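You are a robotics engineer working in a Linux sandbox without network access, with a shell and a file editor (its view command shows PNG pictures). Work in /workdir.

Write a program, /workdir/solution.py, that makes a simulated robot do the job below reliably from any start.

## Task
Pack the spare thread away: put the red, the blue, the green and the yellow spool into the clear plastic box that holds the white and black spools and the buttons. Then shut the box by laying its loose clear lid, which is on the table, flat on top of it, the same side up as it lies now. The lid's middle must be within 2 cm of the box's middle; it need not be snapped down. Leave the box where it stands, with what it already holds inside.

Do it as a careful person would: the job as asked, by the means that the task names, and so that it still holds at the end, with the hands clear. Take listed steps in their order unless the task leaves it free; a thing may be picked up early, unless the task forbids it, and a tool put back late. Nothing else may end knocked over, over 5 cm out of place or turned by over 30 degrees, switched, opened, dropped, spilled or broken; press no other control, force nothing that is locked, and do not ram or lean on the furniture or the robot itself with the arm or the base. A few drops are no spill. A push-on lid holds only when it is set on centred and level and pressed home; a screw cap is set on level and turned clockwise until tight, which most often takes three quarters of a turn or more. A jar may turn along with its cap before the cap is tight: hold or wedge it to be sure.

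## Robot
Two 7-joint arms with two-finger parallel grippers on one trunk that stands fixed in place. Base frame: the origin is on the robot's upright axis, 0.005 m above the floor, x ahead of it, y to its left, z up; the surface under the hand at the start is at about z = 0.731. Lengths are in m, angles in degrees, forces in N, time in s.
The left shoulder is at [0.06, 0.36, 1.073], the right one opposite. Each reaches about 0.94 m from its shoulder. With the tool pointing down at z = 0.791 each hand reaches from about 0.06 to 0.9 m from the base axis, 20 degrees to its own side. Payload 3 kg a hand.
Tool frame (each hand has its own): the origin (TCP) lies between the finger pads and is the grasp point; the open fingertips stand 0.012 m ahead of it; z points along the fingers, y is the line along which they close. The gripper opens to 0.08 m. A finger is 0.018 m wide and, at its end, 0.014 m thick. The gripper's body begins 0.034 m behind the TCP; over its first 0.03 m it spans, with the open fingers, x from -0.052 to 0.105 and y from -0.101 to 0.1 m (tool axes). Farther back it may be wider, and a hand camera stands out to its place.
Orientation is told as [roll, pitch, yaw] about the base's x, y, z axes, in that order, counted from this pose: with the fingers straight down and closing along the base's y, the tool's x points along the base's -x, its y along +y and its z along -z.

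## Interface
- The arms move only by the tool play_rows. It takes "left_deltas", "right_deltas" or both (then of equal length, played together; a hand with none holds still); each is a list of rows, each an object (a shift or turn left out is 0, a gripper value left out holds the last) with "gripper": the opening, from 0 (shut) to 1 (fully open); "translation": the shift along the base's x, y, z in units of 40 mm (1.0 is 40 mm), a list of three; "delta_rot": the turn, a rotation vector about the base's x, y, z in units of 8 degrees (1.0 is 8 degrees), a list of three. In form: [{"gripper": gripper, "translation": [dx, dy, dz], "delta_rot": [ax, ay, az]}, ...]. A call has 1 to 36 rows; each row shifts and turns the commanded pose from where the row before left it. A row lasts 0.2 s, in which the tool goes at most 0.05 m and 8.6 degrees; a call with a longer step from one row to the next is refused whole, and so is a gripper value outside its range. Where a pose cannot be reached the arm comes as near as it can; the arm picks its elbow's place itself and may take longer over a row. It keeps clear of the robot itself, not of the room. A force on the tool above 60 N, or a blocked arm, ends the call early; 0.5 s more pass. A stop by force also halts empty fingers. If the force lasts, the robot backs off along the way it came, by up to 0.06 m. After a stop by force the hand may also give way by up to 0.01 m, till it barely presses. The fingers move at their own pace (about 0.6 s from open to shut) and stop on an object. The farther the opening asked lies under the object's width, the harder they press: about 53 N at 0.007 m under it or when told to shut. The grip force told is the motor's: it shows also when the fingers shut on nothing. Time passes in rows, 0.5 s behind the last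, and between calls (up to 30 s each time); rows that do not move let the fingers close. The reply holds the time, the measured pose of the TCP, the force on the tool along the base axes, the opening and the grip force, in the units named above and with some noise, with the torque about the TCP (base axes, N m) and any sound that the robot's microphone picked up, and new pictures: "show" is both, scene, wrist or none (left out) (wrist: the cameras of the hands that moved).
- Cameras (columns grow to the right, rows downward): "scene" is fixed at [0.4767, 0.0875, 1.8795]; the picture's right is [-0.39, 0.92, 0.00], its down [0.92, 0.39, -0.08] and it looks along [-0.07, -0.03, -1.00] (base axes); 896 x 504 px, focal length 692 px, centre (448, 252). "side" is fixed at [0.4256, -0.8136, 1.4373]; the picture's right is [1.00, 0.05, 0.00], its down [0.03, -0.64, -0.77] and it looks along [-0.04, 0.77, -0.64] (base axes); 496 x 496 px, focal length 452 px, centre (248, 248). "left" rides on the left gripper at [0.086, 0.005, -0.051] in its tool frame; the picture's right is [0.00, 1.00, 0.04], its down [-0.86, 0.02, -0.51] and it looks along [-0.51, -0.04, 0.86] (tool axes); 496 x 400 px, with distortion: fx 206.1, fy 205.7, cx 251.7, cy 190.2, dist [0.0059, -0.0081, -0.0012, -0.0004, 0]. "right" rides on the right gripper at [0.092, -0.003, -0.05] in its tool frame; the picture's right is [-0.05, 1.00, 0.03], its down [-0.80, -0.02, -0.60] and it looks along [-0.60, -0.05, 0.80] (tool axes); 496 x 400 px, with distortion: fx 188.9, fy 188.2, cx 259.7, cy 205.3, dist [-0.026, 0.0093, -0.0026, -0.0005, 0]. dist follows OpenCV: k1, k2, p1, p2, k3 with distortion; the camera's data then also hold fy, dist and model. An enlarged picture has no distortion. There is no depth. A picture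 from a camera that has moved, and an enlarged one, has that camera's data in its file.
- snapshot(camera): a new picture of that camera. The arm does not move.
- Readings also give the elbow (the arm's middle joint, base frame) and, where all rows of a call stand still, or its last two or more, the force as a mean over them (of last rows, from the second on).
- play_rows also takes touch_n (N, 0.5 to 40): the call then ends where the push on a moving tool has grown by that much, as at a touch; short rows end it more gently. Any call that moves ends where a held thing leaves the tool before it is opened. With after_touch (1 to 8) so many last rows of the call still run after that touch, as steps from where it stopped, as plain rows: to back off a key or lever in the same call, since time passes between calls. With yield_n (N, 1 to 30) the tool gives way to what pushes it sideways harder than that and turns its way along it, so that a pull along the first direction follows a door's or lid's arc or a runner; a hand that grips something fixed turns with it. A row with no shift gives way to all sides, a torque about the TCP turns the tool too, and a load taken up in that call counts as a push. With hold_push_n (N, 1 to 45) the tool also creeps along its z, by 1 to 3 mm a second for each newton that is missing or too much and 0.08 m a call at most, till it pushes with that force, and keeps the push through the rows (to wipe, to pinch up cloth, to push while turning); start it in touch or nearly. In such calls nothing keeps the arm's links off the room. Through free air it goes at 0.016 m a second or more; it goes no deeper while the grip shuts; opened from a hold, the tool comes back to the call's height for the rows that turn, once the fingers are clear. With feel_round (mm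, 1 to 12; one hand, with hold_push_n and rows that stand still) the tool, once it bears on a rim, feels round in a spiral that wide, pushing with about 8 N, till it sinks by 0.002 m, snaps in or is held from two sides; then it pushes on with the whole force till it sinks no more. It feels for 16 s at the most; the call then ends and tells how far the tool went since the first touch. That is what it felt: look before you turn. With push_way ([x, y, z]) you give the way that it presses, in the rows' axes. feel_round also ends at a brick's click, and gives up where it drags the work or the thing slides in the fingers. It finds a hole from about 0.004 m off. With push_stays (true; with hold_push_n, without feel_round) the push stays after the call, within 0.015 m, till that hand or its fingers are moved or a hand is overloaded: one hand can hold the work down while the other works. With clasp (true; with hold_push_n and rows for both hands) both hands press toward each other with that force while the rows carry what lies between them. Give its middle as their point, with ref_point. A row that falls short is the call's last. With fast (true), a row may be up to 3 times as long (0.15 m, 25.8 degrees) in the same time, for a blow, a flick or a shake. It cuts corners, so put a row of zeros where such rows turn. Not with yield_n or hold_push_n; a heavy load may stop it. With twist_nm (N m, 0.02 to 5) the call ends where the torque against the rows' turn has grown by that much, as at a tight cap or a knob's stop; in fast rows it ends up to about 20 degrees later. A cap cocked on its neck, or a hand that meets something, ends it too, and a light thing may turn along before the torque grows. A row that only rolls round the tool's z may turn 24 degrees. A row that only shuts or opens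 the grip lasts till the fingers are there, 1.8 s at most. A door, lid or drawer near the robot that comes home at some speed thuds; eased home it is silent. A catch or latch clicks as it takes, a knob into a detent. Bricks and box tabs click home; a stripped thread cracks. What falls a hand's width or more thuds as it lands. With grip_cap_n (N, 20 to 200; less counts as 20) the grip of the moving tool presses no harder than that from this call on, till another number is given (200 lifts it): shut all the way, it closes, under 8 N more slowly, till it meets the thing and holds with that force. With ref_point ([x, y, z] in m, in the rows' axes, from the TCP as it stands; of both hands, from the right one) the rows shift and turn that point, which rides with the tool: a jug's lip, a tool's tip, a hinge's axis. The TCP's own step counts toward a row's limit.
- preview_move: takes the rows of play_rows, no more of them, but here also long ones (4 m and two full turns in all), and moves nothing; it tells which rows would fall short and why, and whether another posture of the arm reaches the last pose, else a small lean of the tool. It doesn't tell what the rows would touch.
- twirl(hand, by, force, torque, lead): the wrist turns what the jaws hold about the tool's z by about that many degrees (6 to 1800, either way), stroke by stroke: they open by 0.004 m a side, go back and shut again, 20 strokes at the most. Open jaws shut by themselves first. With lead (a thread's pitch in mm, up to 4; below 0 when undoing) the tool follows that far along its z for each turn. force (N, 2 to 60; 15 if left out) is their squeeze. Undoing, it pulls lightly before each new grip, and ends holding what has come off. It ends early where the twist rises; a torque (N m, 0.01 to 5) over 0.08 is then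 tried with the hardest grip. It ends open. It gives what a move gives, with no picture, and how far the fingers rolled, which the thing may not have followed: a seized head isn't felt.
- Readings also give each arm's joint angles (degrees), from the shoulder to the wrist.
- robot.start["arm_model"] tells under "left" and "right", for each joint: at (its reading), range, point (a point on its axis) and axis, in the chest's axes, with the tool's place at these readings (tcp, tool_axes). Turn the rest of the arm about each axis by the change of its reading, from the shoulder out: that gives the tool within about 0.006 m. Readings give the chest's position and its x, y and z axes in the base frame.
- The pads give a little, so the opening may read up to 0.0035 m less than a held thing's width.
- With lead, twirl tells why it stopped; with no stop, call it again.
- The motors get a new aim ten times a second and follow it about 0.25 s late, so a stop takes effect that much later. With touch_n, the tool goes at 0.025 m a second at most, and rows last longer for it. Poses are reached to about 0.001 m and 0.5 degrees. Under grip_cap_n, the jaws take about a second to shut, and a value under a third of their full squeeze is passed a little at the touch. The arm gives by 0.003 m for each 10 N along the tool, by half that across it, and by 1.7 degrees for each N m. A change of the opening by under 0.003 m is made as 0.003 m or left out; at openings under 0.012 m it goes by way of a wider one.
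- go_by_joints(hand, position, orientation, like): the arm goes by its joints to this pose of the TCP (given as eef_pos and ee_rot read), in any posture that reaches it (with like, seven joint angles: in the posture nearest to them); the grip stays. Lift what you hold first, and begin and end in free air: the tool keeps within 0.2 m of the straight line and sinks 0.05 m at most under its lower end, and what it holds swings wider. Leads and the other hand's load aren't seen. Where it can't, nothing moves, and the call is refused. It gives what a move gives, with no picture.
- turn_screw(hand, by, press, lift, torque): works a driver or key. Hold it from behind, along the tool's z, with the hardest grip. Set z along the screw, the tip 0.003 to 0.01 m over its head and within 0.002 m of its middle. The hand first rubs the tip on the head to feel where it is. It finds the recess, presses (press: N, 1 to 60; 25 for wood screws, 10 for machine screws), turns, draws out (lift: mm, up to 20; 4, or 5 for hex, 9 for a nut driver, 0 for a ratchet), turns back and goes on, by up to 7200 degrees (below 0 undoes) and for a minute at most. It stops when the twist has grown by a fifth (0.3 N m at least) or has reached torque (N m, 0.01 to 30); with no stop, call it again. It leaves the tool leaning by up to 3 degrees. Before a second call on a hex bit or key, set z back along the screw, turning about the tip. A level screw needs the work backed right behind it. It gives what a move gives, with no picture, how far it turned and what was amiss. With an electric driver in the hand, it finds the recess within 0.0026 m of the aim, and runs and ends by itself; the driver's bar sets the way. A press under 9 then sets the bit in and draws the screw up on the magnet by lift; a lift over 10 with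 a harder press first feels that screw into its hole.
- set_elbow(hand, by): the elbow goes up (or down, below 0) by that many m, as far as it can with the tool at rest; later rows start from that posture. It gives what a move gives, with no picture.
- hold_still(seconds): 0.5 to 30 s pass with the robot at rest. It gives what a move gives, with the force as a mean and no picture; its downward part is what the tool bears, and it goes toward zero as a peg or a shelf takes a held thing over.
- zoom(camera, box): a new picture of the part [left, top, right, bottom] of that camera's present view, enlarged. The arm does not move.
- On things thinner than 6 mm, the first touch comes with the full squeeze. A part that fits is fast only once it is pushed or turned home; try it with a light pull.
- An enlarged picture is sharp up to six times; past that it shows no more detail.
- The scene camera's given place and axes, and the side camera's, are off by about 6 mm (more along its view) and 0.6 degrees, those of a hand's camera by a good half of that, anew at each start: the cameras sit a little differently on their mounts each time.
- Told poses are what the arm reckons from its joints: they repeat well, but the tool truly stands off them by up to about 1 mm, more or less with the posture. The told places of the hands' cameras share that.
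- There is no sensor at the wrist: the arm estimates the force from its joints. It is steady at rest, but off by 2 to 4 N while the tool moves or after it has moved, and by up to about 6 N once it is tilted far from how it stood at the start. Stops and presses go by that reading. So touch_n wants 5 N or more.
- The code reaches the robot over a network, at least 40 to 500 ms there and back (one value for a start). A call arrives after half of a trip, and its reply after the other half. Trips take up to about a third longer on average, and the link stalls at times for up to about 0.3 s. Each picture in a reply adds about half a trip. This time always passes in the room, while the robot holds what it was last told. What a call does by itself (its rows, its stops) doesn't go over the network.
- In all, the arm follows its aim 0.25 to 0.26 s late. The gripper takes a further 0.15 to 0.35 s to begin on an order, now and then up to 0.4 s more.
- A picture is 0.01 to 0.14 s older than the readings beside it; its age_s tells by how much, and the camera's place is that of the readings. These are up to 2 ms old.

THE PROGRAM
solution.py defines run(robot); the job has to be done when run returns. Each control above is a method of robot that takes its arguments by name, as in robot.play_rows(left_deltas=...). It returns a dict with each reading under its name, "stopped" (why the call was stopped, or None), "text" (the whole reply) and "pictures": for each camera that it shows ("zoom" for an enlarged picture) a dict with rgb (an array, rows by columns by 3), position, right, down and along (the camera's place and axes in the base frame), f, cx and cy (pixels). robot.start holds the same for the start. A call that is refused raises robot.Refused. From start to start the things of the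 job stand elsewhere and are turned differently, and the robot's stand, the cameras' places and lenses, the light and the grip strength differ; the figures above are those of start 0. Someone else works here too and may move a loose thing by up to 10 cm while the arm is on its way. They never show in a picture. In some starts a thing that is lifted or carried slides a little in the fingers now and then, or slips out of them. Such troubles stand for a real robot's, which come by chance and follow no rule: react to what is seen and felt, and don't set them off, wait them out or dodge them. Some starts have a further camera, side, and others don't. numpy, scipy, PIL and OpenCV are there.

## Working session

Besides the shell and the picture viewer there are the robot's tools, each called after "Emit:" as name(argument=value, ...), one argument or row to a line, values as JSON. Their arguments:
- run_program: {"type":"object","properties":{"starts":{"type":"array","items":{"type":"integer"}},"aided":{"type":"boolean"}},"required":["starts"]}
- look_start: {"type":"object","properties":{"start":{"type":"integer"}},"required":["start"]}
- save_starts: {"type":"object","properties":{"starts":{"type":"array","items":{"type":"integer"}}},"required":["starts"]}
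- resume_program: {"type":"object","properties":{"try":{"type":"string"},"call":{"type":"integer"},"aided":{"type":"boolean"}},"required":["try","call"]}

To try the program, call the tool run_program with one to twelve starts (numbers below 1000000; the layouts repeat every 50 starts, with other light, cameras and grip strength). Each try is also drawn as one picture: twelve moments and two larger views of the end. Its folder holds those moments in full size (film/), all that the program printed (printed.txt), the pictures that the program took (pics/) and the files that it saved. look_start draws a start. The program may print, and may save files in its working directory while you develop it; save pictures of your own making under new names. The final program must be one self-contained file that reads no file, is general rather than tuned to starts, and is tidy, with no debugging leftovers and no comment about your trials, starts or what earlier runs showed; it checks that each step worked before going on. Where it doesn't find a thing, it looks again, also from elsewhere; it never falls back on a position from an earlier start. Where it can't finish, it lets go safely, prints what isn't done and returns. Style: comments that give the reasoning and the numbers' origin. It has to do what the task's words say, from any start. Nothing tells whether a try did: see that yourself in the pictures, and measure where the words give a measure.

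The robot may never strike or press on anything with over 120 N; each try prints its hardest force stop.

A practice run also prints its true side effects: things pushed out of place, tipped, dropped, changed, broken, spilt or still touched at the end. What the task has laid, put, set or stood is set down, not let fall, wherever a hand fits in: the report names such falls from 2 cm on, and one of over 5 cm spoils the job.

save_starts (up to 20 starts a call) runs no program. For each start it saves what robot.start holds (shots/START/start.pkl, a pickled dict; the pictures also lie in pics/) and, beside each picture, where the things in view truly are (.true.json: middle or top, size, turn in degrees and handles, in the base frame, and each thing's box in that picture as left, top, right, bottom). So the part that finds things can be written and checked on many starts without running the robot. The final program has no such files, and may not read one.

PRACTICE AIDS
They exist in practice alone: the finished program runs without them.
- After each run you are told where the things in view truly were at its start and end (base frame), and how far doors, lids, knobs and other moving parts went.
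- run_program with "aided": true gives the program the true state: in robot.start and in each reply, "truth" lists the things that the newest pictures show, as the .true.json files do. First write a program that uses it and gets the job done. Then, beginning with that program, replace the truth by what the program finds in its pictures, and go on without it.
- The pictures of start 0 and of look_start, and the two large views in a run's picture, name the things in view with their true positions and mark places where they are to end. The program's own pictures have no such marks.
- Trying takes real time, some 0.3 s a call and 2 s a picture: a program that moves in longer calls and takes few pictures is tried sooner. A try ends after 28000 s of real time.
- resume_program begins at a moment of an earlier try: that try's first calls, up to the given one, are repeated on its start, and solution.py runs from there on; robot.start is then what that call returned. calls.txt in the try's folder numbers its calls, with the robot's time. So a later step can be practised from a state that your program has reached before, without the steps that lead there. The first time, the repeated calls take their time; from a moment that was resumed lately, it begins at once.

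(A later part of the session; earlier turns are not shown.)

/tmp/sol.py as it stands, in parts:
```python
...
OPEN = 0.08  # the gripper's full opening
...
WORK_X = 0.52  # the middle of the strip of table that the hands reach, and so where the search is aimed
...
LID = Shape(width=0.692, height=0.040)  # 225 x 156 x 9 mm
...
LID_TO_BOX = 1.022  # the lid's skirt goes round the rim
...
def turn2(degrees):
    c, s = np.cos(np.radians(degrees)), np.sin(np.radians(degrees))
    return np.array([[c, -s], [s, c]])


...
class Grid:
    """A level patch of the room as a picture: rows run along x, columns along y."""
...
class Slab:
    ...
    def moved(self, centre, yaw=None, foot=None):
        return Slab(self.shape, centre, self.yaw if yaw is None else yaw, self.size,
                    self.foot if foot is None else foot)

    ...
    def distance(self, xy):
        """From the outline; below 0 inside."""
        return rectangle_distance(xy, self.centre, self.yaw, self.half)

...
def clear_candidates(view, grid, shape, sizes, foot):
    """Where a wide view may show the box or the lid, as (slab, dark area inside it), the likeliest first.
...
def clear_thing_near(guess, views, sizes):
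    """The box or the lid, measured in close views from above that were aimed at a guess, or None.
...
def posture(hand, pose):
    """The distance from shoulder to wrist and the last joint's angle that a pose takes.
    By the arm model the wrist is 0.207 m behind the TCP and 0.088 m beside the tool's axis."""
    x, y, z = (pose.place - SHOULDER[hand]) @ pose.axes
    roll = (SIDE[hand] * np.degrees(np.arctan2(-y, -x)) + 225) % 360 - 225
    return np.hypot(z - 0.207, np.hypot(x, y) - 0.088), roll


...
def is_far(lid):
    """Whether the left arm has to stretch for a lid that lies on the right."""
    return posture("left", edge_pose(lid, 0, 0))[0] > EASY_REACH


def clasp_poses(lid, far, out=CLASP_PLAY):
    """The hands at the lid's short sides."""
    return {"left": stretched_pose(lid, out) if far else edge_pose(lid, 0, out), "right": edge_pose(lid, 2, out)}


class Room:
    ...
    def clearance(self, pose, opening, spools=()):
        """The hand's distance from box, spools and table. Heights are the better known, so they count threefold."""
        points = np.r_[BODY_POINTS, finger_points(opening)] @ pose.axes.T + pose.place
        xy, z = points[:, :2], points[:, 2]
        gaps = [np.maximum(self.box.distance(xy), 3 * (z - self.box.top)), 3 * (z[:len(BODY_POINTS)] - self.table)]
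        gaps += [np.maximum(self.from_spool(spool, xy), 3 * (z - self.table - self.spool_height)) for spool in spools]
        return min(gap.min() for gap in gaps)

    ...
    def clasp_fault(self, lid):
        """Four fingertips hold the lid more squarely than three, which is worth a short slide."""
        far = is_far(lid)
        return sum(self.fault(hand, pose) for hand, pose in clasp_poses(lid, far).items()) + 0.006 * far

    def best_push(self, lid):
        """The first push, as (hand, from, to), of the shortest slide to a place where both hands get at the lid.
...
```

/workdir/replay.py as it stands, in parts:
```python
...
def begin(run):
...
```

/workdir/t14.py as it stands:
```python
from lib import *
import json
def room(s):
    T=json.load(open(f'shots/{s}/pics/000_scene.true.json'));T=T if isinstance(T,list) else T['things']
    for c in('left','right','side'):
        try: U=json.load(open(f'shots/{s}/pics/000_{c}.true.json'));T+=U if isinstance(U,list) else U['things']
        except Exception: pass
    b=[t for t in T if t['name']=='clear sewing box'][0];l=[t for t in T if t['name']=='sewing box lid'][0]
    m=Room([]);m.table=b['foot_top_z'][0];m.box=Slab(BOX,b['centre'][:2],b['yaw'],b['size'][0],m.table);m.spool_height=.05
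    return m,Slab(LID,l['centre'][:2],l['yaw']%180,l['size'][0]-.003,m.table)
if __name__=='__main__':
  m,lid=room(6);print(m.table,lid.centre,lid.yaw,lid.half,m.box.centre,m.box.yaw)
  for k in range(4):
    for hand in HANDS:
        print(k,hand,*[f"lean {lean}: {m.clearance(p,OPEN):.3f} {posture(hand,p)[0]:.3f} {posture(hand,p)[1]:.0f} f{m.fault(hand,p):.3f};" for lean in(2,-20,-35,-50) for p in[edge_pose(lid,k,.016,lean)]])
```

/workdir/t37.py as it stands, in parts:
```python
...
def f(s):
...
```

Emit:
run_program(
  starts=[2044,2032,2021,2018,2043,2012,2006,2017,2025,2031,2003,2019],
)

```text
start 2044: the program ran to its end; ended at 609 s after 337 calls; force stops 0; side effects: none; picture: runs/045_start2044/film.png
truly, at the start (base frame, m): thread spool middle [0.55, 0.185, 0.767], turned 50.0 degrees; clear sewing box middle [0.63, -0.075, 0.779], turned 70.0 degrees; thread spool middle [0.622, 0.359, 0.767], turned -10.0 degrees; thread spool middle [0.615, 0.317, 0.767], turned -73.0 degrees; thread spool middle [0.69, 0.23, 0.767], turned -145.0 degrees; sewing box lid middle [0.641, -0.41, 0.747], turned -83.0 degrees; thread spool middle [0.611, -0.068, 0.771], turned 70.0 degrees; thread spool middle [0.649, -0.122, 0.771], turned 70.0 degrees; coat button middle [0.631, -0.029, 0.748], turned 70.0 degrees; coat button middle [0.672, -0.043, 0.748], turned 70.0 degrees; coat button middle [0.641, 0.001, 0.748], turned 70.0 degrees; coat button middle [0.682, -0.013, 0.748], turned 70.0 degrees
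truly, at the end (base frame, m): thread spool middle [0.655, -0.024, 0.771], turned 50.0 degrees; clear sewing box middle [0.63, -0.075, 0.779], turned 70.0 degrees; thread spool middle [0.607, -0.015, 0.771], turned 9.0 degrees; thread spool middle [0.593, -0.143, 0.771], turned -113.0 degrees; thread spool middle [0.648, -0.084, 0.771], turned -146.0 degrees; sewing box lid middle [0.642, -0.41, 0.747], turned -83.0 degrees
truly, parts that move: kitchen scale tare button slides from 0 (shut) to 2 (open) mm: -0 at the start, -0 to -0 on the way, -0 at the end; multimeter dial turns from 0 (shut) to 100 (open) degrees: 0 at the start, 0 to 0 on the way, 0 at the end
Looking again: sliding doesn't bring the lid where both hands get at it
Looking again: sliding doesn't bring the lid where both hands get at it
Looking again: sliding doesn't bring the lid where both hands get at it
Looking again: sliding doesn't bring the lid where both hands get at it
Looking again: sliding doesn't bring the lid where both hands get at it
Looking again: sliding doesn't bring the lid where both hands get at it
Looking again: sliding doesn't bring the lid where both hands get at it
Looking again: sliding doesn't bring the lid where both hands get at it
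Not done: the spools are in the box, but the lid doesn't lie on it as it should.

start 2032: the program ran to its end; ended at 405 s after 224 calls; force stops 0; side effects: none; picture: runs/045_start2032/film.png
truly, at the start (base frame, m): thread spool middle [0.474, 0.449, 0.832], turned -163.0 degrees; clear sewing box middle [0.548, -0.08, 0.847], turned 81.0 degrees; thread spool middle [0.515, 0.102, 0.832], turned -38.0 degrees; thread spool middle [0.623, 0.444, 0.832], turned 39.0 degrees; thread spool middle [0.579, 0.246, 0.832], turned -112.0 degrees; sewing box lid middle [0.556, -0.466, 0.812], turned -85.0 degrees; thread spool middle [0.578, -0.128, 0.837], turned 81.0 degrees; thread spool middle [0.527, -0.077, 0.837], turned 81.0 degrees; coat button middle [0.587, -0.038, 0.813], turned 81.0 degrees; coat button middle [0.54, -0.03, 0.813], turned 81.0 degrees; coat button middle [0.593, -0.003, 0.813], turned 81.0 degrees; coat button middle [0.545, 0.004, 0.813], turned 81.0 degrees
truly, at the end (base frame, m): thread spool middle [0.523, -0.158, 0.837], turned 139.0 degrees; clear sewing box middle [0.548, -0.079, 0.847], turned 81.0 degrees; thread spool middle [0.518, -0.12, 0.837], turned -7.0 degrees; thread spool middle [0.57, -0.079, 0.837], turned 39.0 degrees; thread spool middle [0.509, -0.017, 0.837], turned -72.0 degrees; sewing box lid middle [0.548, -0.079, 0.888], turned -98.0 degrees
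truly, parts that move: multimeter dial turns from 0 (shut) to 100 (open) degrees: 0 at the start, 0 to 0 on the way, 0 at the end

start 2021: the program ran to its end; ended at 653 s after 325 calls; force stops 0; side effects: none; picture: runs/045_start2021/film.png
truly, at the start (base frame, m): thread spool middle [0.412, 0.357, 0.76], turned -101.0 degrees; clear sewing box middle [0.51, -0.098, 0.772], turned -85.0 degrees; thread spool middle [0.432, 0.144, 0.76], turned 29.0 degrees; thread spool middle [0.408, 0.241, 0.76], turned 119.0 degrees; thread spool middle [0.561, 0.39, 0.76], turned -114.0 degrees; sewing box lid middle [0.42, -0.393, 0.74], turned -92.0 degrees; thread spool middle [0.53, -0.096, 0.763], turned -85.0 degrees; thread spool middle [0.473, -0.062, 0.763], turned -85.0 degrees; coat button middle [0.528, -0.14, 0.741], turned -85.0 degrees; coat button middle [0.531, -0.172, 0.741], turned -85.0 degrees; coat button middle [0.485, -0.143, 0.741], turned -85.0 degrees; coat button middle [0.487, -0.175, 0.741], turned -85.0 degrees; cleaning brush middle [0.708, -0.046, 0.743], turned 8.0 degrees; cross-head screwdriver middle [0.748, 0.002, 0.741], turned -2.0 degrees; star screwdriver middle [0.731, 0.029, 0.741], turned -1.0 degrees; scrap circuit board middle [0.692, 0.267, 0.74], turned -86.0 degrees
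truly, at the end (base frame, m): thread spool middle [0.475, -0.119, 0.763], turned -66.0 degrees; clear sewing box middle [0.51, -0.097, 0.772], turned -85.0 degrees; thread spool middle [0.551, -0.045, 0.763], turned -59.0 degrees; thread spool middle [0.514, -0.032, 0.763], turned 91.0 degrees; thread spool middle [0.562, -0.142, 0.763], turned -71.0 degrees; sewing box lid middle [0.51, -0.098, 0.809], turned -85.0 degrees
truly, parts that move: multimeter dial turns from 0 (shut) to 100 (open) degrees: 0 at the start, 0 to 0 on the way, 0 at the end; kitchen scale tare button slides from 0 (shut) to 2 (open) mm: -0 at the start, -0 to -0 on the way, -0 at the end; heat dial turns from 0 (shut) to 100 (open) degrees: 0 at the start, 0 to 0 on the way, 0 at the end
Looking again: the left arm can't get there (it found no way there; nothing moved)
Looking again: the left arm can't get there (it found no way there; nothing moved)

start 2018: the program ran to its end; ended at 397 s after 221 calls; force stops 0; side effects: none; picture: runs/045_start2018/film.png
truly, at the start (base frame, m): thread spool middle [0.53, 0.124, 0.823], turned 70.0 degrees; clear sewing box middle [0.673, 0.083, 0.834], turned -87.0 degrees; thread spool middle [0.546, 0.389, 0.823], turned -172.0 degrees; thread spool middle [0.561, 0.446, 0.823], turned 27.0 degrees; thread spool middle [0.662, 0.378, 0.823], turned -68.0 degrees; sewing box lid middle [0.581, -0.441, 0.8], turned -87.0 degrees; coat button middle [0.645, 0.0, 0.801], turned -87.0 degrees; thread spool middle [0.634, 0.122, 0.828], turned -87.0 degrees; coat button middle [0.643, 0.034, 0.801], turned -87.0 degrees; thread spool middle [0.693, 0.083, 0.828], turned -87.0 degrees; coat button middle [0.692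, 0.002, 0.801], turned -87.0 degrees; coat button middle [0.69, 0.037, 0.801], turned -87.0 degrees
truly, at the end (base frame, m): thread spool middle [0.721, 0.033, 0.828], turned 130.0 degrees; clear sewing box middle [0.672, 0.083, 0.834], turned -87.0 degrees; thread spool middle [0.682, 0.139, 0.828], turned 119.0 degrees; thread spool middle [0.666, 0.02, 0.828], turned -51.0 degrees; thread spool middle [0.646, 0.067, 0.828], turned -47.0 degrees; sewing box lid middle [0.672, 0.083, 0.874], turned -86.0 degrees; repair ticket middle [-0.023, 0.921, 0.993], turned 4.0 degrees
truly, parts that move: multimeter dial turns from 0 (shut) to 100 (open) degrees: 0 at the start, 0 to 0 on the way, 0 at the end

start 2043: the program ran to its end; ended at 454 s after 242 calls; force stops 0; side effects: none; picture: runs/045_start2043/film.png
truly, at the start (base frame, m): thread spool middle [0.512, 0.171, 0.809], turned -148.0 degrees; clear sewing box middle [0.531, -0.052, 0.823], turned 177.0 degrees; thread spool middle [0.62, 0.265, 0.809], turned 168.0 degrees; thread spool middle [0.612, 0.399, 0.809], turned 150.0 degrees; thread spool middle [0.619, 0.349, 0.809], turned -8.0 degrees; sewing box lid middle [0.497, -0.455, 0.789], turned -92.0 degrees; thread spool middle [0.53, -0.072, 0.813], turned 177.0 degrees; thread spool middle [0.574, -0.018, 0.813], turned 177.0 degrees; coat button middle [0.484, -0.065, 0.79], turned 177.0 degrees; cleaning brush middle [0.792, -0.127, 0.793], turned 32.0 degrees; coat button middle [0.486, -0.019, 0.79], turned 177.0 degrees; coat button middle [0.45, -0.063, 0.79], turned 177.0 degrees; coat button middle [0.452, -0.017, 0.79], turned 177.0 degrees; cross-head screwdriver middle [0.825, -0.043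, 0.79], turned 5.0 degrees; small steel dish middle [0.842, -0.188, 0.799], turned -119.0 degrees; star screwdriver middle [0.82, -0.002, 0.79], turned -1.0 degrees
truly, at the end (base frame, m): thread spool middle [0.485, -0.095, 0.813], turned -178.0 degrees; clear sewing box middle [0.531, -0.05, 0.823], turned 177.0 degrees; thread spool middle [0.579, -0.098, 0.813], turned 138.0 degrees; thread spool middle [0.584, -0.064, 0.813], turned 150.0 degrees; thread spool middle [0.516, -0.034, 0.813], turned -8.0 degrees; sewing box lid middle [0.531, -0.05, 0.863], turned -2.0 degrees; pen middle [0.224, 0.89, 0.986], turned -32.0 degrees; repair ticket middle [0.018, 0.919, 0.981], turned -2.0 degrees
truly, parts that move: multimeter dial turns from 0 (shut) to 100 (open) degrees: 0 at the start, 0 to 0 on the way, 0 at the end; kitchen scale tare button slides from 0 (shut) to 2 (open) mm: -0 at the start, -0 to -0 on the way, -0 at the end

start 2012: the program ran to its end; ended at 424 s after 223 calls; force stops 0; side effects: none; picture: runs/045_start2012/film.png
truly, at the start (base frame, m): thread spool middle [0.35, 0.396, 0.833], turned 117.0 degrees; clear sewing box middle [0.426, 0.058, 0.847], turned -71.0 degrees; thread spool middle [0.343, 0.301, 0.833], turned 129.0 degrees; thread spool middle [0.506, 0.345, 0.833], turned 13.0 degrees; thread spool middle [0.402, 0.47, 0.833], turned 102.0 degrees; sewing box lid middle [0.395, -0.396, 0.811], turned -85.0 degrees; thread spool middle [0.446, 0.064, 0.837], turned -71.0 degrees; thread spool middle [0.377, 0.086, 0.837], turned -71.0 degrees; coat button middle [0.412, 0.002, 0.812], turned -71.0 degrees; coat button middle [0.457, 0.017, 0.812], turned -71.0 degrees; coat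 button middle [0.423, -0.031, 0.812], turned -71.0 degrees; coat button middle [0.468, -0.016, 0.812], turned -71.0 degrees; scrap tray middle [0.626, 0.383, 0.823], turned -92.0 degrees; scrap circuit board middle [0.627, 0.384, 0.812], turned -92.0 degrees; scrap circuit board middle [0.625, 0.325, 0.812], turned -92.0 degrees; plastic pry tool middle [0.606, 0.163, 0.809], turned 13.0 degrees
truly, at the end (base frame, m): thread spool middle [0.403, 0.036, 0.837], turned 146.0 degrees; clear sewing box middle [0.425, 0.057, 0.847], turned -71.0 degrees; thread spool middle [0.405, 0.13, 0.837], turned 119.0 degrees; thread spool middle [0.485, 0.018, 0.837], turned 74.0 degrees; thread spool middle [0.425, 0.099, 0.837], turned 92.0 degrees; sewing box lid middle [0.425, 0.058, 0.887], turned -71.0 degrees
truly, parts that move: kitchen scale tare button slides from 0 (shut) to 2 (open) mm: -0 at the start, -0 to -0 on the way, -0 at the end; multimeter dial turns from 0 (shut) to 100 (open) degrees: 0 at the start, 0 to 0 on the way, 0 at the end

start 2006: the program ran to its end; ended at 478 s after 259 calls; force stops 0; side effects: none; picture: runs/045_start2006/film.png
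truly, at the start (base frame, m): thread spool middle [0.445, 0.387, 0.814], turned 133.0 degrees; clear sewing box middle [0.408, -0.016, 0.827], turned -122.0 degrees; thread spool middle [0.39, 0.492, 0.814], turned -162.0 degrees; thread spool middle [0.374, 0.257, 0.814], turned 41.0 degrees; thread spool middle [0.528, 0.24, 0.814], turned -7.0 degrees; sewing box lid middle [0.34, -0.333, 0.793], turned -94.0 degrees; scrap circuit board middle [0.621, 0.349, 0.794], turned -119.0 degrees; scrap tray middle [0.648, 0.399, 0.804], turned -119.0 degrees; scrap circuit board middle [0.649, 0.399, 0.794], turned -119.0 degrees; scrap circuit board middle [0.676, 0.45, 0.794], turned -119.0 degrees; lid middle [0.852, -0.031, 0.91], turned -39.0 degrees; small steel dish middle [0.684, -0.079, 0.803], turned -83.0 degrees; thread spool middle [0.426, -0.027, 0.818], turned -122.0 degrees; cross-head screwdriver middle [0.643, 0.072, 0.794], turned -8.0 degrees; cleaning brush middle [0.739, 0.024, 0.797], turned 7.0 degrees; black test lead plug middle [0.638, -0.273, 0.827], turned -94.0 degrees
truly, at the end (base frame, m): thread spool middle [0.421, -0.085, 0.818], turned 133.0 degrees; clear sewing box middle [0.408, -0.016, 0.827], turned -122.0 degrees; thread spool middle [0.384, -0.008, 0.818], turned 158.0 degrees; thread spool middle [0.457, 0.043, 0.818], turned -18.0 degrees; thread spool middle [0.444, 0.008, 0.818], turned -36.0 degrees; sewing box lid middle [0.408, -0.016, 0.867], turned -122.0 degrees; pen middle [0.055, 1.046, 0.989], turned -4.0 degrees
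truly, parts that move: kitchen scale tare button slides from 0 (shut) to 2 (open) mm: -0 at the start, -0 to -0 on the way, -0 at the end; multimeter dial turns from 0 (shut) to 100 (open) degrees: 0 at the start, 0 to 0 on the way, 0 at the end; soldering station switch turns from 0 (shut) to 16 (open) degrees: -0 at the start, -0 to -0 on the way, -0 at the end

start 2017: the program ran to its end; ended at 436 s after 243 calls; force stops 0; side effects: none; picture: runs/045_start2017/film.png
truly, at the start (base frame, m): thread spool middle [0.386, 0.238, 0.735], turned 41.0 degrees; clear sewing box middle [0.471, 0.012, 0.747], turned -61.0 degrees; thread spool middle [0.533, 0.342, 0.735], turned -57.0 degrees; thread spool middle [0.501, 0.402, 0.735], turned -83.0 degrees; thread spool middle [0.455, 0.537, 0.735], turned 26.0 degrees; sewing box lid middle [0.471, -0.278, 0.717], turned -84.0 degrees; small steel dish middle [0.736, -0.001, 0.726], turned -63.0 degrees; lid middle [0.904, 0.018, 0.823], turned -63.0 degrees; black test lead plug middle [0.729, -0.182, 0.747], turned -84.0 degrees; black test lead middle [0.77, -0.093, 0.718]; red test lead plug middle [0.732, -0.211, 0.747], turned -84.0 degrees; multimeter dial middle [0.78, -0.192, 0.744], turned to 0.0 degrees (shut 0.0, open 100.0); cleaning brush middle [0.743, 0.085, 0.72], turned 5.0 degrees; black test probe middle [0.809, -0.127, 0.718], turned 6.0 degrees; loudspeaker middle [0.812, 0.023, 0.714], turned -101.0 degrees; multimeter middle [0.782, -0.191, 0.726], turned -84.0 degrees
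truly, at the end (base frame, m): thread spool middle [0.487, 0.073, 0.739], turned -31.0 degrees; clear sewing box middle [0.471, 0.013, 0.747], turned -61.0 degrees; thread spool middle [0.467, 0.049, 0.739], turned -38.0 degrees; thread spool middle [0.472, -0.009, 0.739], turned -143.0 degrees; thread spool middle [0.442, 0.072, 0.739], turned -24.0 degrees; sewing box lid middle [0.471, 0.013, 0.783], turned -61.0 degrees; pen middle [0.004, 0.893, 0.895], turned -20.0 degrees
truly, parts that move: multimeter dial turns from 0 (shut) to 100 (open) degrees: 0 at the start, 0 to 0 on the way, 0 at the end; kitchen scale tare button slides from 0 (shut) to 2 (open) mm: -0 at the start, -0 to -0 on the way, -0 at the end

start 2025: the program ran to its end; ended at 480 s after 225 calls; force stops 0; side effects: none; picture: runs/045_start2025/film.png
truly, at the start (base frame, m): thread spool middle [0.402, 0.505, 0.756], turned 72.0 degrees; clear sewing box middle [0.517, 0.27, 0.769], turned -73.0 degrees; thread spool middle [0.385, 0.284, 0.756], turned -13.0 degrees; thread spool middle [0.388, 0.344, 0.756], turned -163.0 degrees; thread spool middle [0.405, 0.448, 0.756], turned 80.0 degrees; sewing box lid middle [0.47, -0.249, 0.737], turned -85.0 degrees; coat button middle [0.552, 0.202, 0.738], turned -73.0 degrees; coat button middle [0.51, 0.189, 0.738], turned -73.0 degrees; cross-head screwdriver middle [0.728, 0.169, 0.738], turned -5.0 degrees; cleaning brush middle [0.736, 0.113, 0.741], turned 12.0 degrees; coat button middle [0.543, 0.232, 0.738], turned -73.0 degrees; thread spool middle [0.535, 0.275, 0.76], turned -73.0 degrees; coat button middle [0.501, 0.22, 0.738], turned -73.0 degrees; flat screwdriver middle [0.711,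 0.243, 0.738], turned 18.0 degrees; star screwdriver middle [0.75, 0.209, 0.738], turned 0.0 degrees; small steel dish middle [0.774, 0.046, 0.747], turned -85.0 degrees
truly, at the end (base frame, m): thread spool middle [0.493, 0.255, 0.76], turned 93.0 degrees; clear sewing box middle [0.517, 0.27, 0.769], turned -73.0 degrees; thread spool middle [0.518, 0.313, 0.76], turned 118.0 degrees; thread spool middle [0.498, 0.34, 0.76], turned 127.0 degrees; thread spool middle [0.541, 0.329, 0.76], turned 129.0 degrees; sewing box lid middle [0.517, 0.27, 0.806], turned -73.0 degrees
truly, parts that move: multimeter dial turns from 0 (shut) to 100 (open) degrees: 0 at the start, 0 to 0 on the way, 0 at the end

start 2031: the program ran to its end; ended at 532 s after 240 calls; force stops 0; side effects: none; picture: runs/045_start2031/film.png
truly, at the start (base frame, m): thread spool middle [0.384, 0.095, 0.823], turned 100.0 degrees; clear sewing box middle [0.546, -0.065, 0.834], turned 109.0 degrees; thread spool middle [0.543, 0.291, 0.823], turned -103.0 degrees; thread spool middle [0.608, 0.332, 0.823], turned -38.0 degrees; thread spool middle [0.383, 0.291, 0.823], turned 56.0 degrees; sewing box lid middle [0.469, -0.438, 0.8], turned -86.0 degrees; thread spool middle [0.594, -0.093, 0.827], turned 109.0 degrees; black test lead plug middle [0.758, -0.34, 0.834], turned -86.0 degrees; thread spool middle [0.526, -0.072, 0.827], turned 109.0 degrees; small steel dish middle [0.751, -0.125, 0.81], turned -73.0 degrees; red test lead plug middle [0.761, -0.373, 0.834], turned -86.0 degrees; black test lead middle [0.818, -0.246, 0.801]; multimeter dial middle [0.814, -0.353, 0.83], turned to 0.0 degrees (shut 0.0, open 100.0); cleaning brush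 middle [0.765, -0.05, 0.804], turned 4.0 degrees; coat button middle [0.561, -0.011, 0.801], turned 109.0 degrees; coat button middle [0.516, -0.026, 0.801], turned 109.0 degrees
truly, at the end (base frame, m): thread spool middle [0.511, -0.115, 0.827], turned 30.0 degrees; clear sewing box middle [0.546, -0.066, 0.834], turned 109.0 degrees; thread spool middle [0.562, -0.136, 0.827], turned -134.0 degrees; thread spool middle [0.567, -0.056, 0.827], turned -5.0 degrees; thread spool middle [0.488, -0.047, 0.827], turned -45.0 degrees; sewing box lid middle [0.546, -0.066, 0.873], turned -71.0 degrees
truly, parts that move: multimeter dial turns from 0 (shut) to 100 (open) degrees: 0 at the start, 0 to 0 on the way, 0 at the end; kitchen scale tare button slides from 0 (shut) to 2 (open) mm: -0 at the start, -0 to -0 on the way, -0 at the end

start 2003: the program ran to its end; ended at 446 s after 238 calls; force stops 0; side effects: none; picture: runs/045_start2003/film.png
truly, at the start (base frame, m): thread spool middle [0.333, 0.326, 0.851], turned -84.0 degrees; clear sewing box middle [0.415, 0.029, 0.863], turned -9.0 degrees; thread spool middle [0.424, 0.441, 0.851], turned 151.0 degrees; thread spool middle [0.355, 0.413, 0.851], turned -48.0 degrees; thread spool middle [0.544, 0.237, 0.851], turned 26.0 degrees; sewing box lid middle [0.333, -0.352, 0.827], turned -94.0 degrees; thread spool middle [0.419, 0.05, 0.855], turned -9.0 degrees; coat button middle [0.501, 0.032, 0.828], turned -9.0 degrees; coat button middle [0.466, 0.037, 0.828], turned -9.0 degrees; coat button middle [0.493, -0.016, 0.828], turned -9.0 degrees; thread spool middle [0.367, -0.001, 0.855], turned -9.0 degrees; coat button middle [0.458, -0.01, 0.828], turned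 -9.0 degrees; cross-head screwdriver middle [0.666, 0.058, 0.828], turned 0.0 degrees; cleaning brush middle [0.666, 0.01, 0.831], turned -2.0 degrees; scrap circuit board middle [0.665, 0.394, 0.828], turned -85.0 degrees; scrap tray middle [0.66, 0.453, 0.838], turned -85.0 degrees
truly, at the end (base frame, m): thread spool middle [0.346, 0.048, 0.855], turned -45.0 degrees; clear sewing box middle [0.415, 0.028, 0.863], turned -9.0 degrees; thread spool middle [0.367, 0.088, 0.855], turned 82.0 degrees; thread spool middle [0.414, 0.009, 0.855], turned -148.0 degrees; thread spool middle [0.478, 0.07, 0.855], turned -13.0 degrees; sewing box lid middle [0.414, 0.028, 0.904], turned -9.0 degrees
truly, parts that move: kitchen scale tare button slides from 0 (shut) to 2 (open) mm: -0 at the start, -0 to -0 on the way, -0 at the end; multimeter dial turns from 0 (shut) to 100 (open) degrees: 0 at the start, 0 to 0 on the way, 0 at the end

start 2019: the program ran to its end; ended at 423 s after 220 calls; force stops 0; side effects: none; picture: runs/045_start2019/film.png
truly, at the start (base frame, m): thread spool middle [0.42, 0.422, 0.746], turned -173.0 degrees; clear sewing box middle [0.453, 0.14, 0.76], turned -130.0 degrees; thread spool middle [0.499, 0.355, 0.746], turned -17.0 degrees; thread spool middle [0.559, 0.358, 0.746], turned 171.0 degrees; thread spool middle [0.578, 0.435, 0.746], turned -62.0 degrees; sewing box lid middle [0.4, -0.291, 0.728], turned -90.0 degrees; lid middle [0.854, -0.001, 0.837], turned -97.0 degrees; small steel dish middle [0.717, -0.006, 0.737], turned -104.0 degrees; thread spool middle [0.467, 0.127, 0.75], turned -130.0 degrees; thread spool middle [0.452, 0.191, 0.75], turned -130.0 degrees; cleaning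 brush middle [0.719, 0.065, 0.732], turned -1.0 degrees; black test lead plug middle [0.672, -0.22, 0.76], turned -90.0 degrees; cross-head screwdriver middle [0.691, 0.108, 0.729], turned -2.0 degrees; black test lead middle [0.723, -0.133, 0.73]; star screwdriver middle [0.692, 0.135, 0.729], turned 1.0 degrees; coat button middle [0.436, 0.098, 0.729], turned -130.0 degrees
truly, at the end (base frame, m): thread spool middle [0.495, 0.173, 0.75], turned -124.0 degrees; clear sewing box middle [0.453, 0.14, 0.76], turned -130.0 degrees; thread spool middle [0.435, 0.148, 0.75], turned -107.0 degrees; thread spool middle [0.516, 0.146, 0.75], turned -179.0 degrees; thread spool middle [0.41, 0.101, 0.75], turned -122.0 degrees; sewing box lid middle [0.453, 0.14, 0.796], turned -131.0 degrees
truly, parts that move: kitchen scale tare button slides from 0 (shut) to 2 (open) mm: -0 at the start, -0 to -0 on the way, -0 at the end; multimeter dial turns from 0 (shut) to 100 (open) degrees: 0 at the start, 0 to 0 on the way, 0 at the end; soldering station switch turns from 0 (shut) to 16 (open) degrees: -0 at the start, -0 to -0 on the way, -0 at the end; heat dial turns from 0 (shut) to 100 (open) degrees: 0 at the start, 0 to 0 on the way, 0 at the end
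```

View /workdir/runs/045_start2044/film.png

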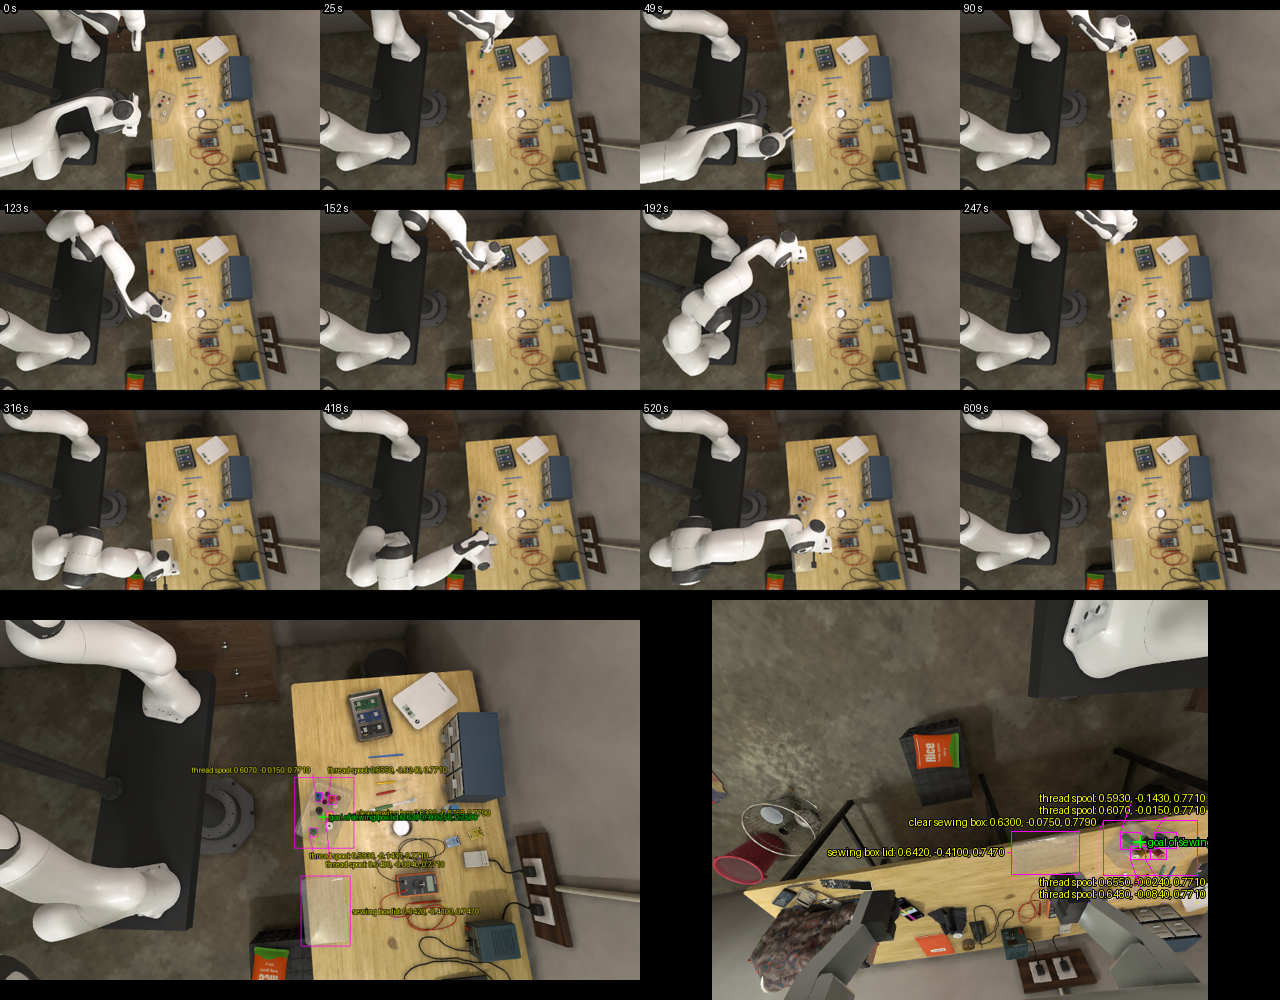

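```bash
cd /workdir && sed -n 165,290p runs/045_start2044/calls.txt | cut -c1-200; ls runs/045_start2044/pics | tail -50 | tr '\n' ' '; cat replay.py
```

```text
165 299.8 s go_by_joints
166 299.9 s zoom
167 304.1 s go_by_joints
168 305.2 s hold_still
169 305.3 s zoom
170 306.6 s go_by_joints
171 307.7 s hold_still
172 307.8 s zoom
173 310.7 s play_rows
174 311.8 s go_by_joints
175 313.4 s play_rows
176 316.1 s play_rows
177 323.2 s play_rows
178 323.9 s play_rows
179 324.7 s play_rows
180 326.3 s play_rows
181 327.3 s play_rows
182 329.2 s play_rows
183 332.2 s go_by_joints
184 332.2 s zoom
185 336.6 s go_by_joints
186 337.7 s hold_still
187 337.8 s zoom
188 339.1 s go_by_joints
189 340.2 s hold_still
190 340.3 s zoom
191 342.3 s play_rows
192 345.9 s go_by_joints
193 347.5 s play_rows
194 350.2 s play_rows
195 357.2 s play_rows
196 358.0 s play_rows
197 358.8 s play_rows
198 360.4 s play_rows
199 361.3 s play_rows
200 363.3 s play_rows
201 367.0 s go_by_joints
202 367.0 s zoom
203 371.2 s go_by_joints
204 372.3 s hold_still
205 372.4 s zoom
206 373.8 s go_by_joints
207 374.8 s hold_still
208 374.9 s zoom
209 376.8 s play_rows
210 378.6 s go_by_joints
211 381.0 s play_rows
212 383.7 s play_rows
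213 391.1 s play_rows
214 391.9 s play_rows
215 392.7 s play_rows
216 394.2 s play_rows
217 395.4 s play_rows
218 397.4 s play_rows
219 400.3 s go_by_joints
220 400.4 s zoom
221 404.7 s go_by_joints
222 405.8 s hold_still
223 405.8 s zoom
224 407.4 s go_by_joints
225 408.4 s hold_still
226 408.5 s zoom
227 410.5 s play_rows
228 414.0 s go_by_joints
229 415.6 s play_rows
230 418.4 s play_rows
231 425.8 s play_rows
232 426.6 s play_rows
233 427.4 s play_rows
234 428.9 s play_rows
235 430.1 s play_rows
236 432.1 s play_rows
237 435.7 s go_by_joints
238 435.8 s zoom
239 440.0 s go_by_joints
240 441.1 s hold_still
241 441.1 s zoom
242 442.5 s go_by_joints
243 443.6 s hold_still
244 443.6 s zoom
245 445.8 s play_rows
246 446.9 s go_by_joints
247 448.6 s play_rows
248 451.4 s play_rows
249 458.5 s play_rows
250 459.3 s play_rows
251 460.0 s play_rows
252 461.6 s play_rows
253 462.8 s play_rows
254 464.8 s play_rows
255 467.9 s go_by_joints
256 467.9 s zoom
257 472.2 s go_by_joints
258 473.3 s hold_still
259 473.4 s zoom
260 474.8 s go_by_joints
261 475.8 s hold_still
262 475.9 s zoom
263 477.9 s play_rows
264 481.5 s go_by_joints
265 483.1 s play_rows
266 485.8 s play_rows
267 493.0 s play_rows
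268 493.7 s play_rows
269 494.5 s play_rows
270 496.1 s play_rows
271 497.0 s play_rows
272 499.2 s play_rows
273 502.8 s go_by_joints
274 502.9 s zoom
275 507.0 s go_by_joints
276 508.0 s hold_still
277 508.1 s zoom
278 509.6 s go_by_joints
279 510.7 s hold_still
280 510.8 s zoom
281 515.1 s go_by_joints
282 515.2 s zoom
283 520.2 s go_by_joints
284 521.3 s hold_still
285 521.3 s zoom
286 523.5 s go_by_joints
287 524.5 s hold_still
288 524.6 s zoom
289 528.7 s go_by_joints
290 528.8 s zoom
302_zoom.json 302_zoom.png 315_zoom.json 315_zoom.png 318_zoom.json 318_zoom.png 321_zoom.json 321_zoom.png 323_zoom.json 323_zoom.png 327_zoom.json 327_zoom.png 330_zoom.json 330_zoom.png 332_zoom.json 332_zoom.png 335_zoom.json 335_zoom.png 338_zoom.json 338_zoom.png 340_zoom.json 340_zoom.png 344_zoom.json 344_zoom.png 347_zoom.json 347_zoom.png 349_zoom.json 349_zoom.png 352_zoom.json 352_zoom.png 355_zoom.json 355_zoom.png 357_zoom.json 357_zoom.png 360_zoom.json 360_zoom.png 364_zoom.json 364_zoom.png 366_zoom.json 366_zoom.png 369_zoom.json 369_zoom.png 372_zoom.json 372_zoom.png 374_zoom.json 374_zoom.png 377_zoom.json 377_zoom.png 380_zoom.json 380_zoom.png import json,sys,cv2,glob,numpy as np
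import solution as S
from solution import *
class Fake:
    class Refused(Exception): pass
    def __init__(s,run):
        s.d=f'runs/{run}/pics/';s.files=sorted(glob.glob(s.d+'*_zoom.png'),key=lambda f:int(f.split('/')[-1].split('_')[0]));s.i=0
        s.st={'stopped':None,'text':''}
        for h in HANDS:
            p=s.pic(s.d+f'000_{h}.png');s.st[h+'_eef_pos']=p['position'];s.st[h+'_ee_rot']=[0,0,0]
        s.start=dict(s.st,pictures={c:s.pic(s.d+f'000_{c}.png') for c in('scene','left','right')})
    def pic(s,f):
        d=json.load(open(f[:-3]+'json'));d['rgb']=cv2.imread(f)[...,::-1];return d
    def zoom(s,**k): s.i+=1;return {'pictures':{'zoom':s.pic(s.files[s.i-1])}}
    def __getattr__(s,n): return lambda **k:s.st
def begin(run):
    r=Fake(run);j=Job(r)
    c=S.calibrate
    def cal(*a):
        o=c(*a);print('cal',o);return o
    S.calibrate=cal
    j.survey();j.find_box();S.calibrate=c
    print({k:(np.r_[np.degrees(m[:3]),m[3:]*1000]).round(2).tolist() for k,m in j.arms.mounts.items()})
    b=j.room.box;print(b.centre,b.yaw,b.size,b.top,j.room.spool_height,j.room.inside)
    return r,j,lambda n,cam:View(r.pic(r.d+f'{n:03d}_zoom.png'),j.arms.mounts[cam])
if __name__=='__main__':
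    r,j,v=begin('038_start1044')
    for n,c in ((107,(.69,.23)),(111,(.69,.23)),(142,(.55,.185)),(145,(.55,.185)),(153,(.55,.185)),(161,(.55,.185)),(164,(.55,.185)),(172,(.55,.185)),(175,(.55,.185)),(179,(.55,.185)),(182,(.55,.185))):
        for cam in HANDS: print(n,cam,v(n,cam).place.round(3),spools_in(v(n,cam),Grid(c,.13,.001),j.room.table,j.room.spool_height))
```

```bash
cd /workdir && ls runs/045_start2044/pics | grep png | tr '\n' ' '; cat t37.py; cat > t50.py <<'E'
from replay import *
r,j,v=begin('045_start2044')
room=j.room
nums=[int(f.split('/')[-1].split('_')[0]) for f in r.files]
size=LID_TO_BOX*room.box.size
for i,n in enumerate(nums):
    w=v(n,'scene')
    if n>170 and w.told_place[2]>1.6:
        found=clear_candidates(w,Grid((WORK_X,0),(0.34,0.75),0.003),LID,[size],room.table)
        g=[s for s,_ in found if room.box.distance(s.centre)>0.005][0]
        lid=clear_thing_near(g,[v(nums[i+1],'right'),v(nums[i+2],'right')],size+0.003*np.arange(-2,3))
        lid=lid.moved(lid.centre,lid.yaw%180)
        p=room.best_push(lid)
        print(n,lid.centre.round(4),round(lid.yaw,1),round(lid.size,4),round(room.clasp_fault(lid)*1000,1),p and (p[0],(p[2].place-p[1].place).round(3)))
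        if n<230:
          for d in np.arange(-20,21,4)/1000:
            l=lid.moved(lid.centre+d*turn2(lid.yaw)[:,0]);P=clasp_poses(l,is_far(l))
            print('   ',d,round(room.clasp_fault(l)*1000,1),round(room.clearance(P['left'],OPEN)*1000,1),round(room.clearance(P['left'],0)*1000,1),round(posture('left',P['left'])[0],3))
        if n>300:break
E
python t50.py
```

```text
000_left.png 000_right.png 000_scene.png 000_side.png 004_zoom.png 007_zoom.png 011_zoom.png 015_zoom.png 016_zoom.png 017_zoom.png 021_zoom.png 024_zoom.png 028_zoom.png 031_zoom.png 037_zoom.png 041_zoom.png 044_zoom.png 048_zoom.png 050_zoom.png 055_zoom.png 058_zoom.png 061_zoom.png 062_zoom.png 069_zoom.png 072_zoom.png 083_zoom.png 093_zoom.png 096_zoom.png 103_zoom.png 106_zoom.png 117_zoom.png 126_zoom.png 130_zoom.png 138_zoom.png 141_zoom.png 150_zoom.png 161_zoom.png 164_zoom.png 171_zoom.png 174_zoom.png 183_zoom.png 192_zoom.png 195_zoom.png 198_zoom.png 201_zoom.png 204_zoom.png 217_zoom.png 221_zoom.png 224_zoom.png 237_zoom.png 240_zoom.png 243_zoom.png 257_zoom.png 260_zoom.png 263_zoom.png 276_zoom.png 280_zoom.png 283_zoom.png 296_zoom.png 299_zoom.png 302_zoom.png 315_zoom.png 318_zoom.png 321_zoom.png 323_zoom.png 327_zoom.png 330_zoom.png 332_zoom.png 335_zoom.png 338_zoom.png 340_zoom.png 344_zoom.png 347_zoom.png 349_zoom.png 352_zoom.png 355_zoom.png 357_zoom.png 360_zoom.png 364_zoom.png 366_zoom.png 369_zoom.png 372_zoom.png 374_zoom.png 377_zoom.png 380_zoom.png from t14 import *
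from multiprocessing import Pool
def f(s):
    m,lid=room(s);r=f'{s} box {m.box.centre.round(2)} {m.box.yaw:.0f} lid {lid.centre.round(2)} {lid.yaw:.0f} f{m.clasp_fault(lid):.3f}'
    for _ in range(4):
        p=m.best_push(lid)
        if not p: break
        way=(p[2].place-p[1].place)[:2];way=way*(1-.016/length(way));lid=lid.moved(lid.centre+way)
        r+=f' | {p[0][0]} {way.round(2)} pf{m.fault(p[0],p[1])+m.fault(p[0],p[2]):.3f} f{m.clasp_fault(lid):.3f}'
    F=is_far(lid);P=m.lid_path(lid.moved(lid.centre+F*.014*turn2(lid.yaw)[:,0]),F)
    return r+f' room {m.clearance(clasp_poses(lid,F)["left"],OPEN):.3f} st {posture("left",clasp_poses(lid,F,-.006)["left"])[0]:.3f} turn {P[-1].yaw-lid.yaw:.0f} {"FAR"*int(F)} pathstrain {max(strain(h,p) for at in P for h,p in clasp_poses(at,F,0).items()):.3f}'
if __name__=='__main__': print('\n'.join(Pool(2).map(f,range(int(sys.argv[1]),50))))
cal (np.float64(0.7433415386086254), [46, 37, 41, 32, 43, 43, 45, 39, 4, 35, 8, 39, 4, 32, 15, 26])
{'scene': [-0.31, 0.04, -0.02, -2.87, 3.55, 1.78], 'left': [-0.2, -0.08, -0.31, -0.43, -0.39, 6.4], 'right': [-0.08, -0.03, -0.24, 1.55, -2.15, 0.73]}
[ 0.62859682 -0.07583211] 70.29599340630577 0.21276678868925317 0.8158950135516607 0.0500480610324604 [Spool(colour=None, xy=array([ 0.61099217, -0.07048328]), axis=None), Spool(colour=None, xy=array([ 0.64779248, -0.12360748]), axis=None)]
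198 [ 0.6418 -0.4094] 96.6 0.2179 26.6 ('right', array([-0.003,  0.026,  0.   ]))
    -0.02 43.8 30.4 30.4 0.728
    -0.016 40.3 26.8 26.8 0.724
    -0.012 36.9 23.2 23.2 0.721
    -0.008 33.5 19.6 19.6 0.717
    -0.004 30.0 16.0 16.0 0.714
    0.0 26.6 12.4 12.4 0.711
    0.004 23.2 8.8 8.8 0.707
    0.008 21.3 5.3 5.3 0.704
    0.012 25.0 1.7 1.7 0.7
    0.016 28.8 -1.9 -1.9 0.697
    0.02 26.1 -2.3 -2.3 0.694
217 [ 0.6404 -0.3937] 96.4 0.2178 30.7 ('right', array([ 0.003, -0.026,  0.   ]))
    -0.02 30.3 15.3 15.3 0.714
    -0.016 26.9 11.7 11.7 0.711
    -0.012 23.5 8.1 8.1 0.707
    -0.008 23.1 4.5 4.5 0.704
    -0.004 26.9 0.9 0.9 0.701
    0.0 30.7 -2.7 -2.7 0.697
    0.004 29.0 -3.5 -3.5 0.694
    0.008 22.1 -1.8 -1.8 0.691
    0.012 28.0 -5.0 -5.0 0.687
    0.016 35.2 -8.6 -8.6 0.684
    0.02 42.4 -12.2 -12.2 0.68
237 [ 0.6423 -0.4094] 96.5 0.2178 26.8 ('right', array([-0.003,  0.026,  0.   ]))
257 [ 0.6401 -0.3935] 96.7 0.2179 28.3 ('right', array([ 0.003, -0.026,  0.   ]))
276 [ 0.6417 -0.4089] 96.9 0.2178 26.2 ('right', array([-0.003,  0.026,  0.   ]))
296 [ 0.6405 -0.3934] 96.6 0.2179 29.6 ('right', array([ 0.003, -0.026,  0.   ]))
315 [ 0.642  -0.4094] 96.7 0.2178 26.7 ('right', array([-0.003,  0.026,  0.   ]))
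```

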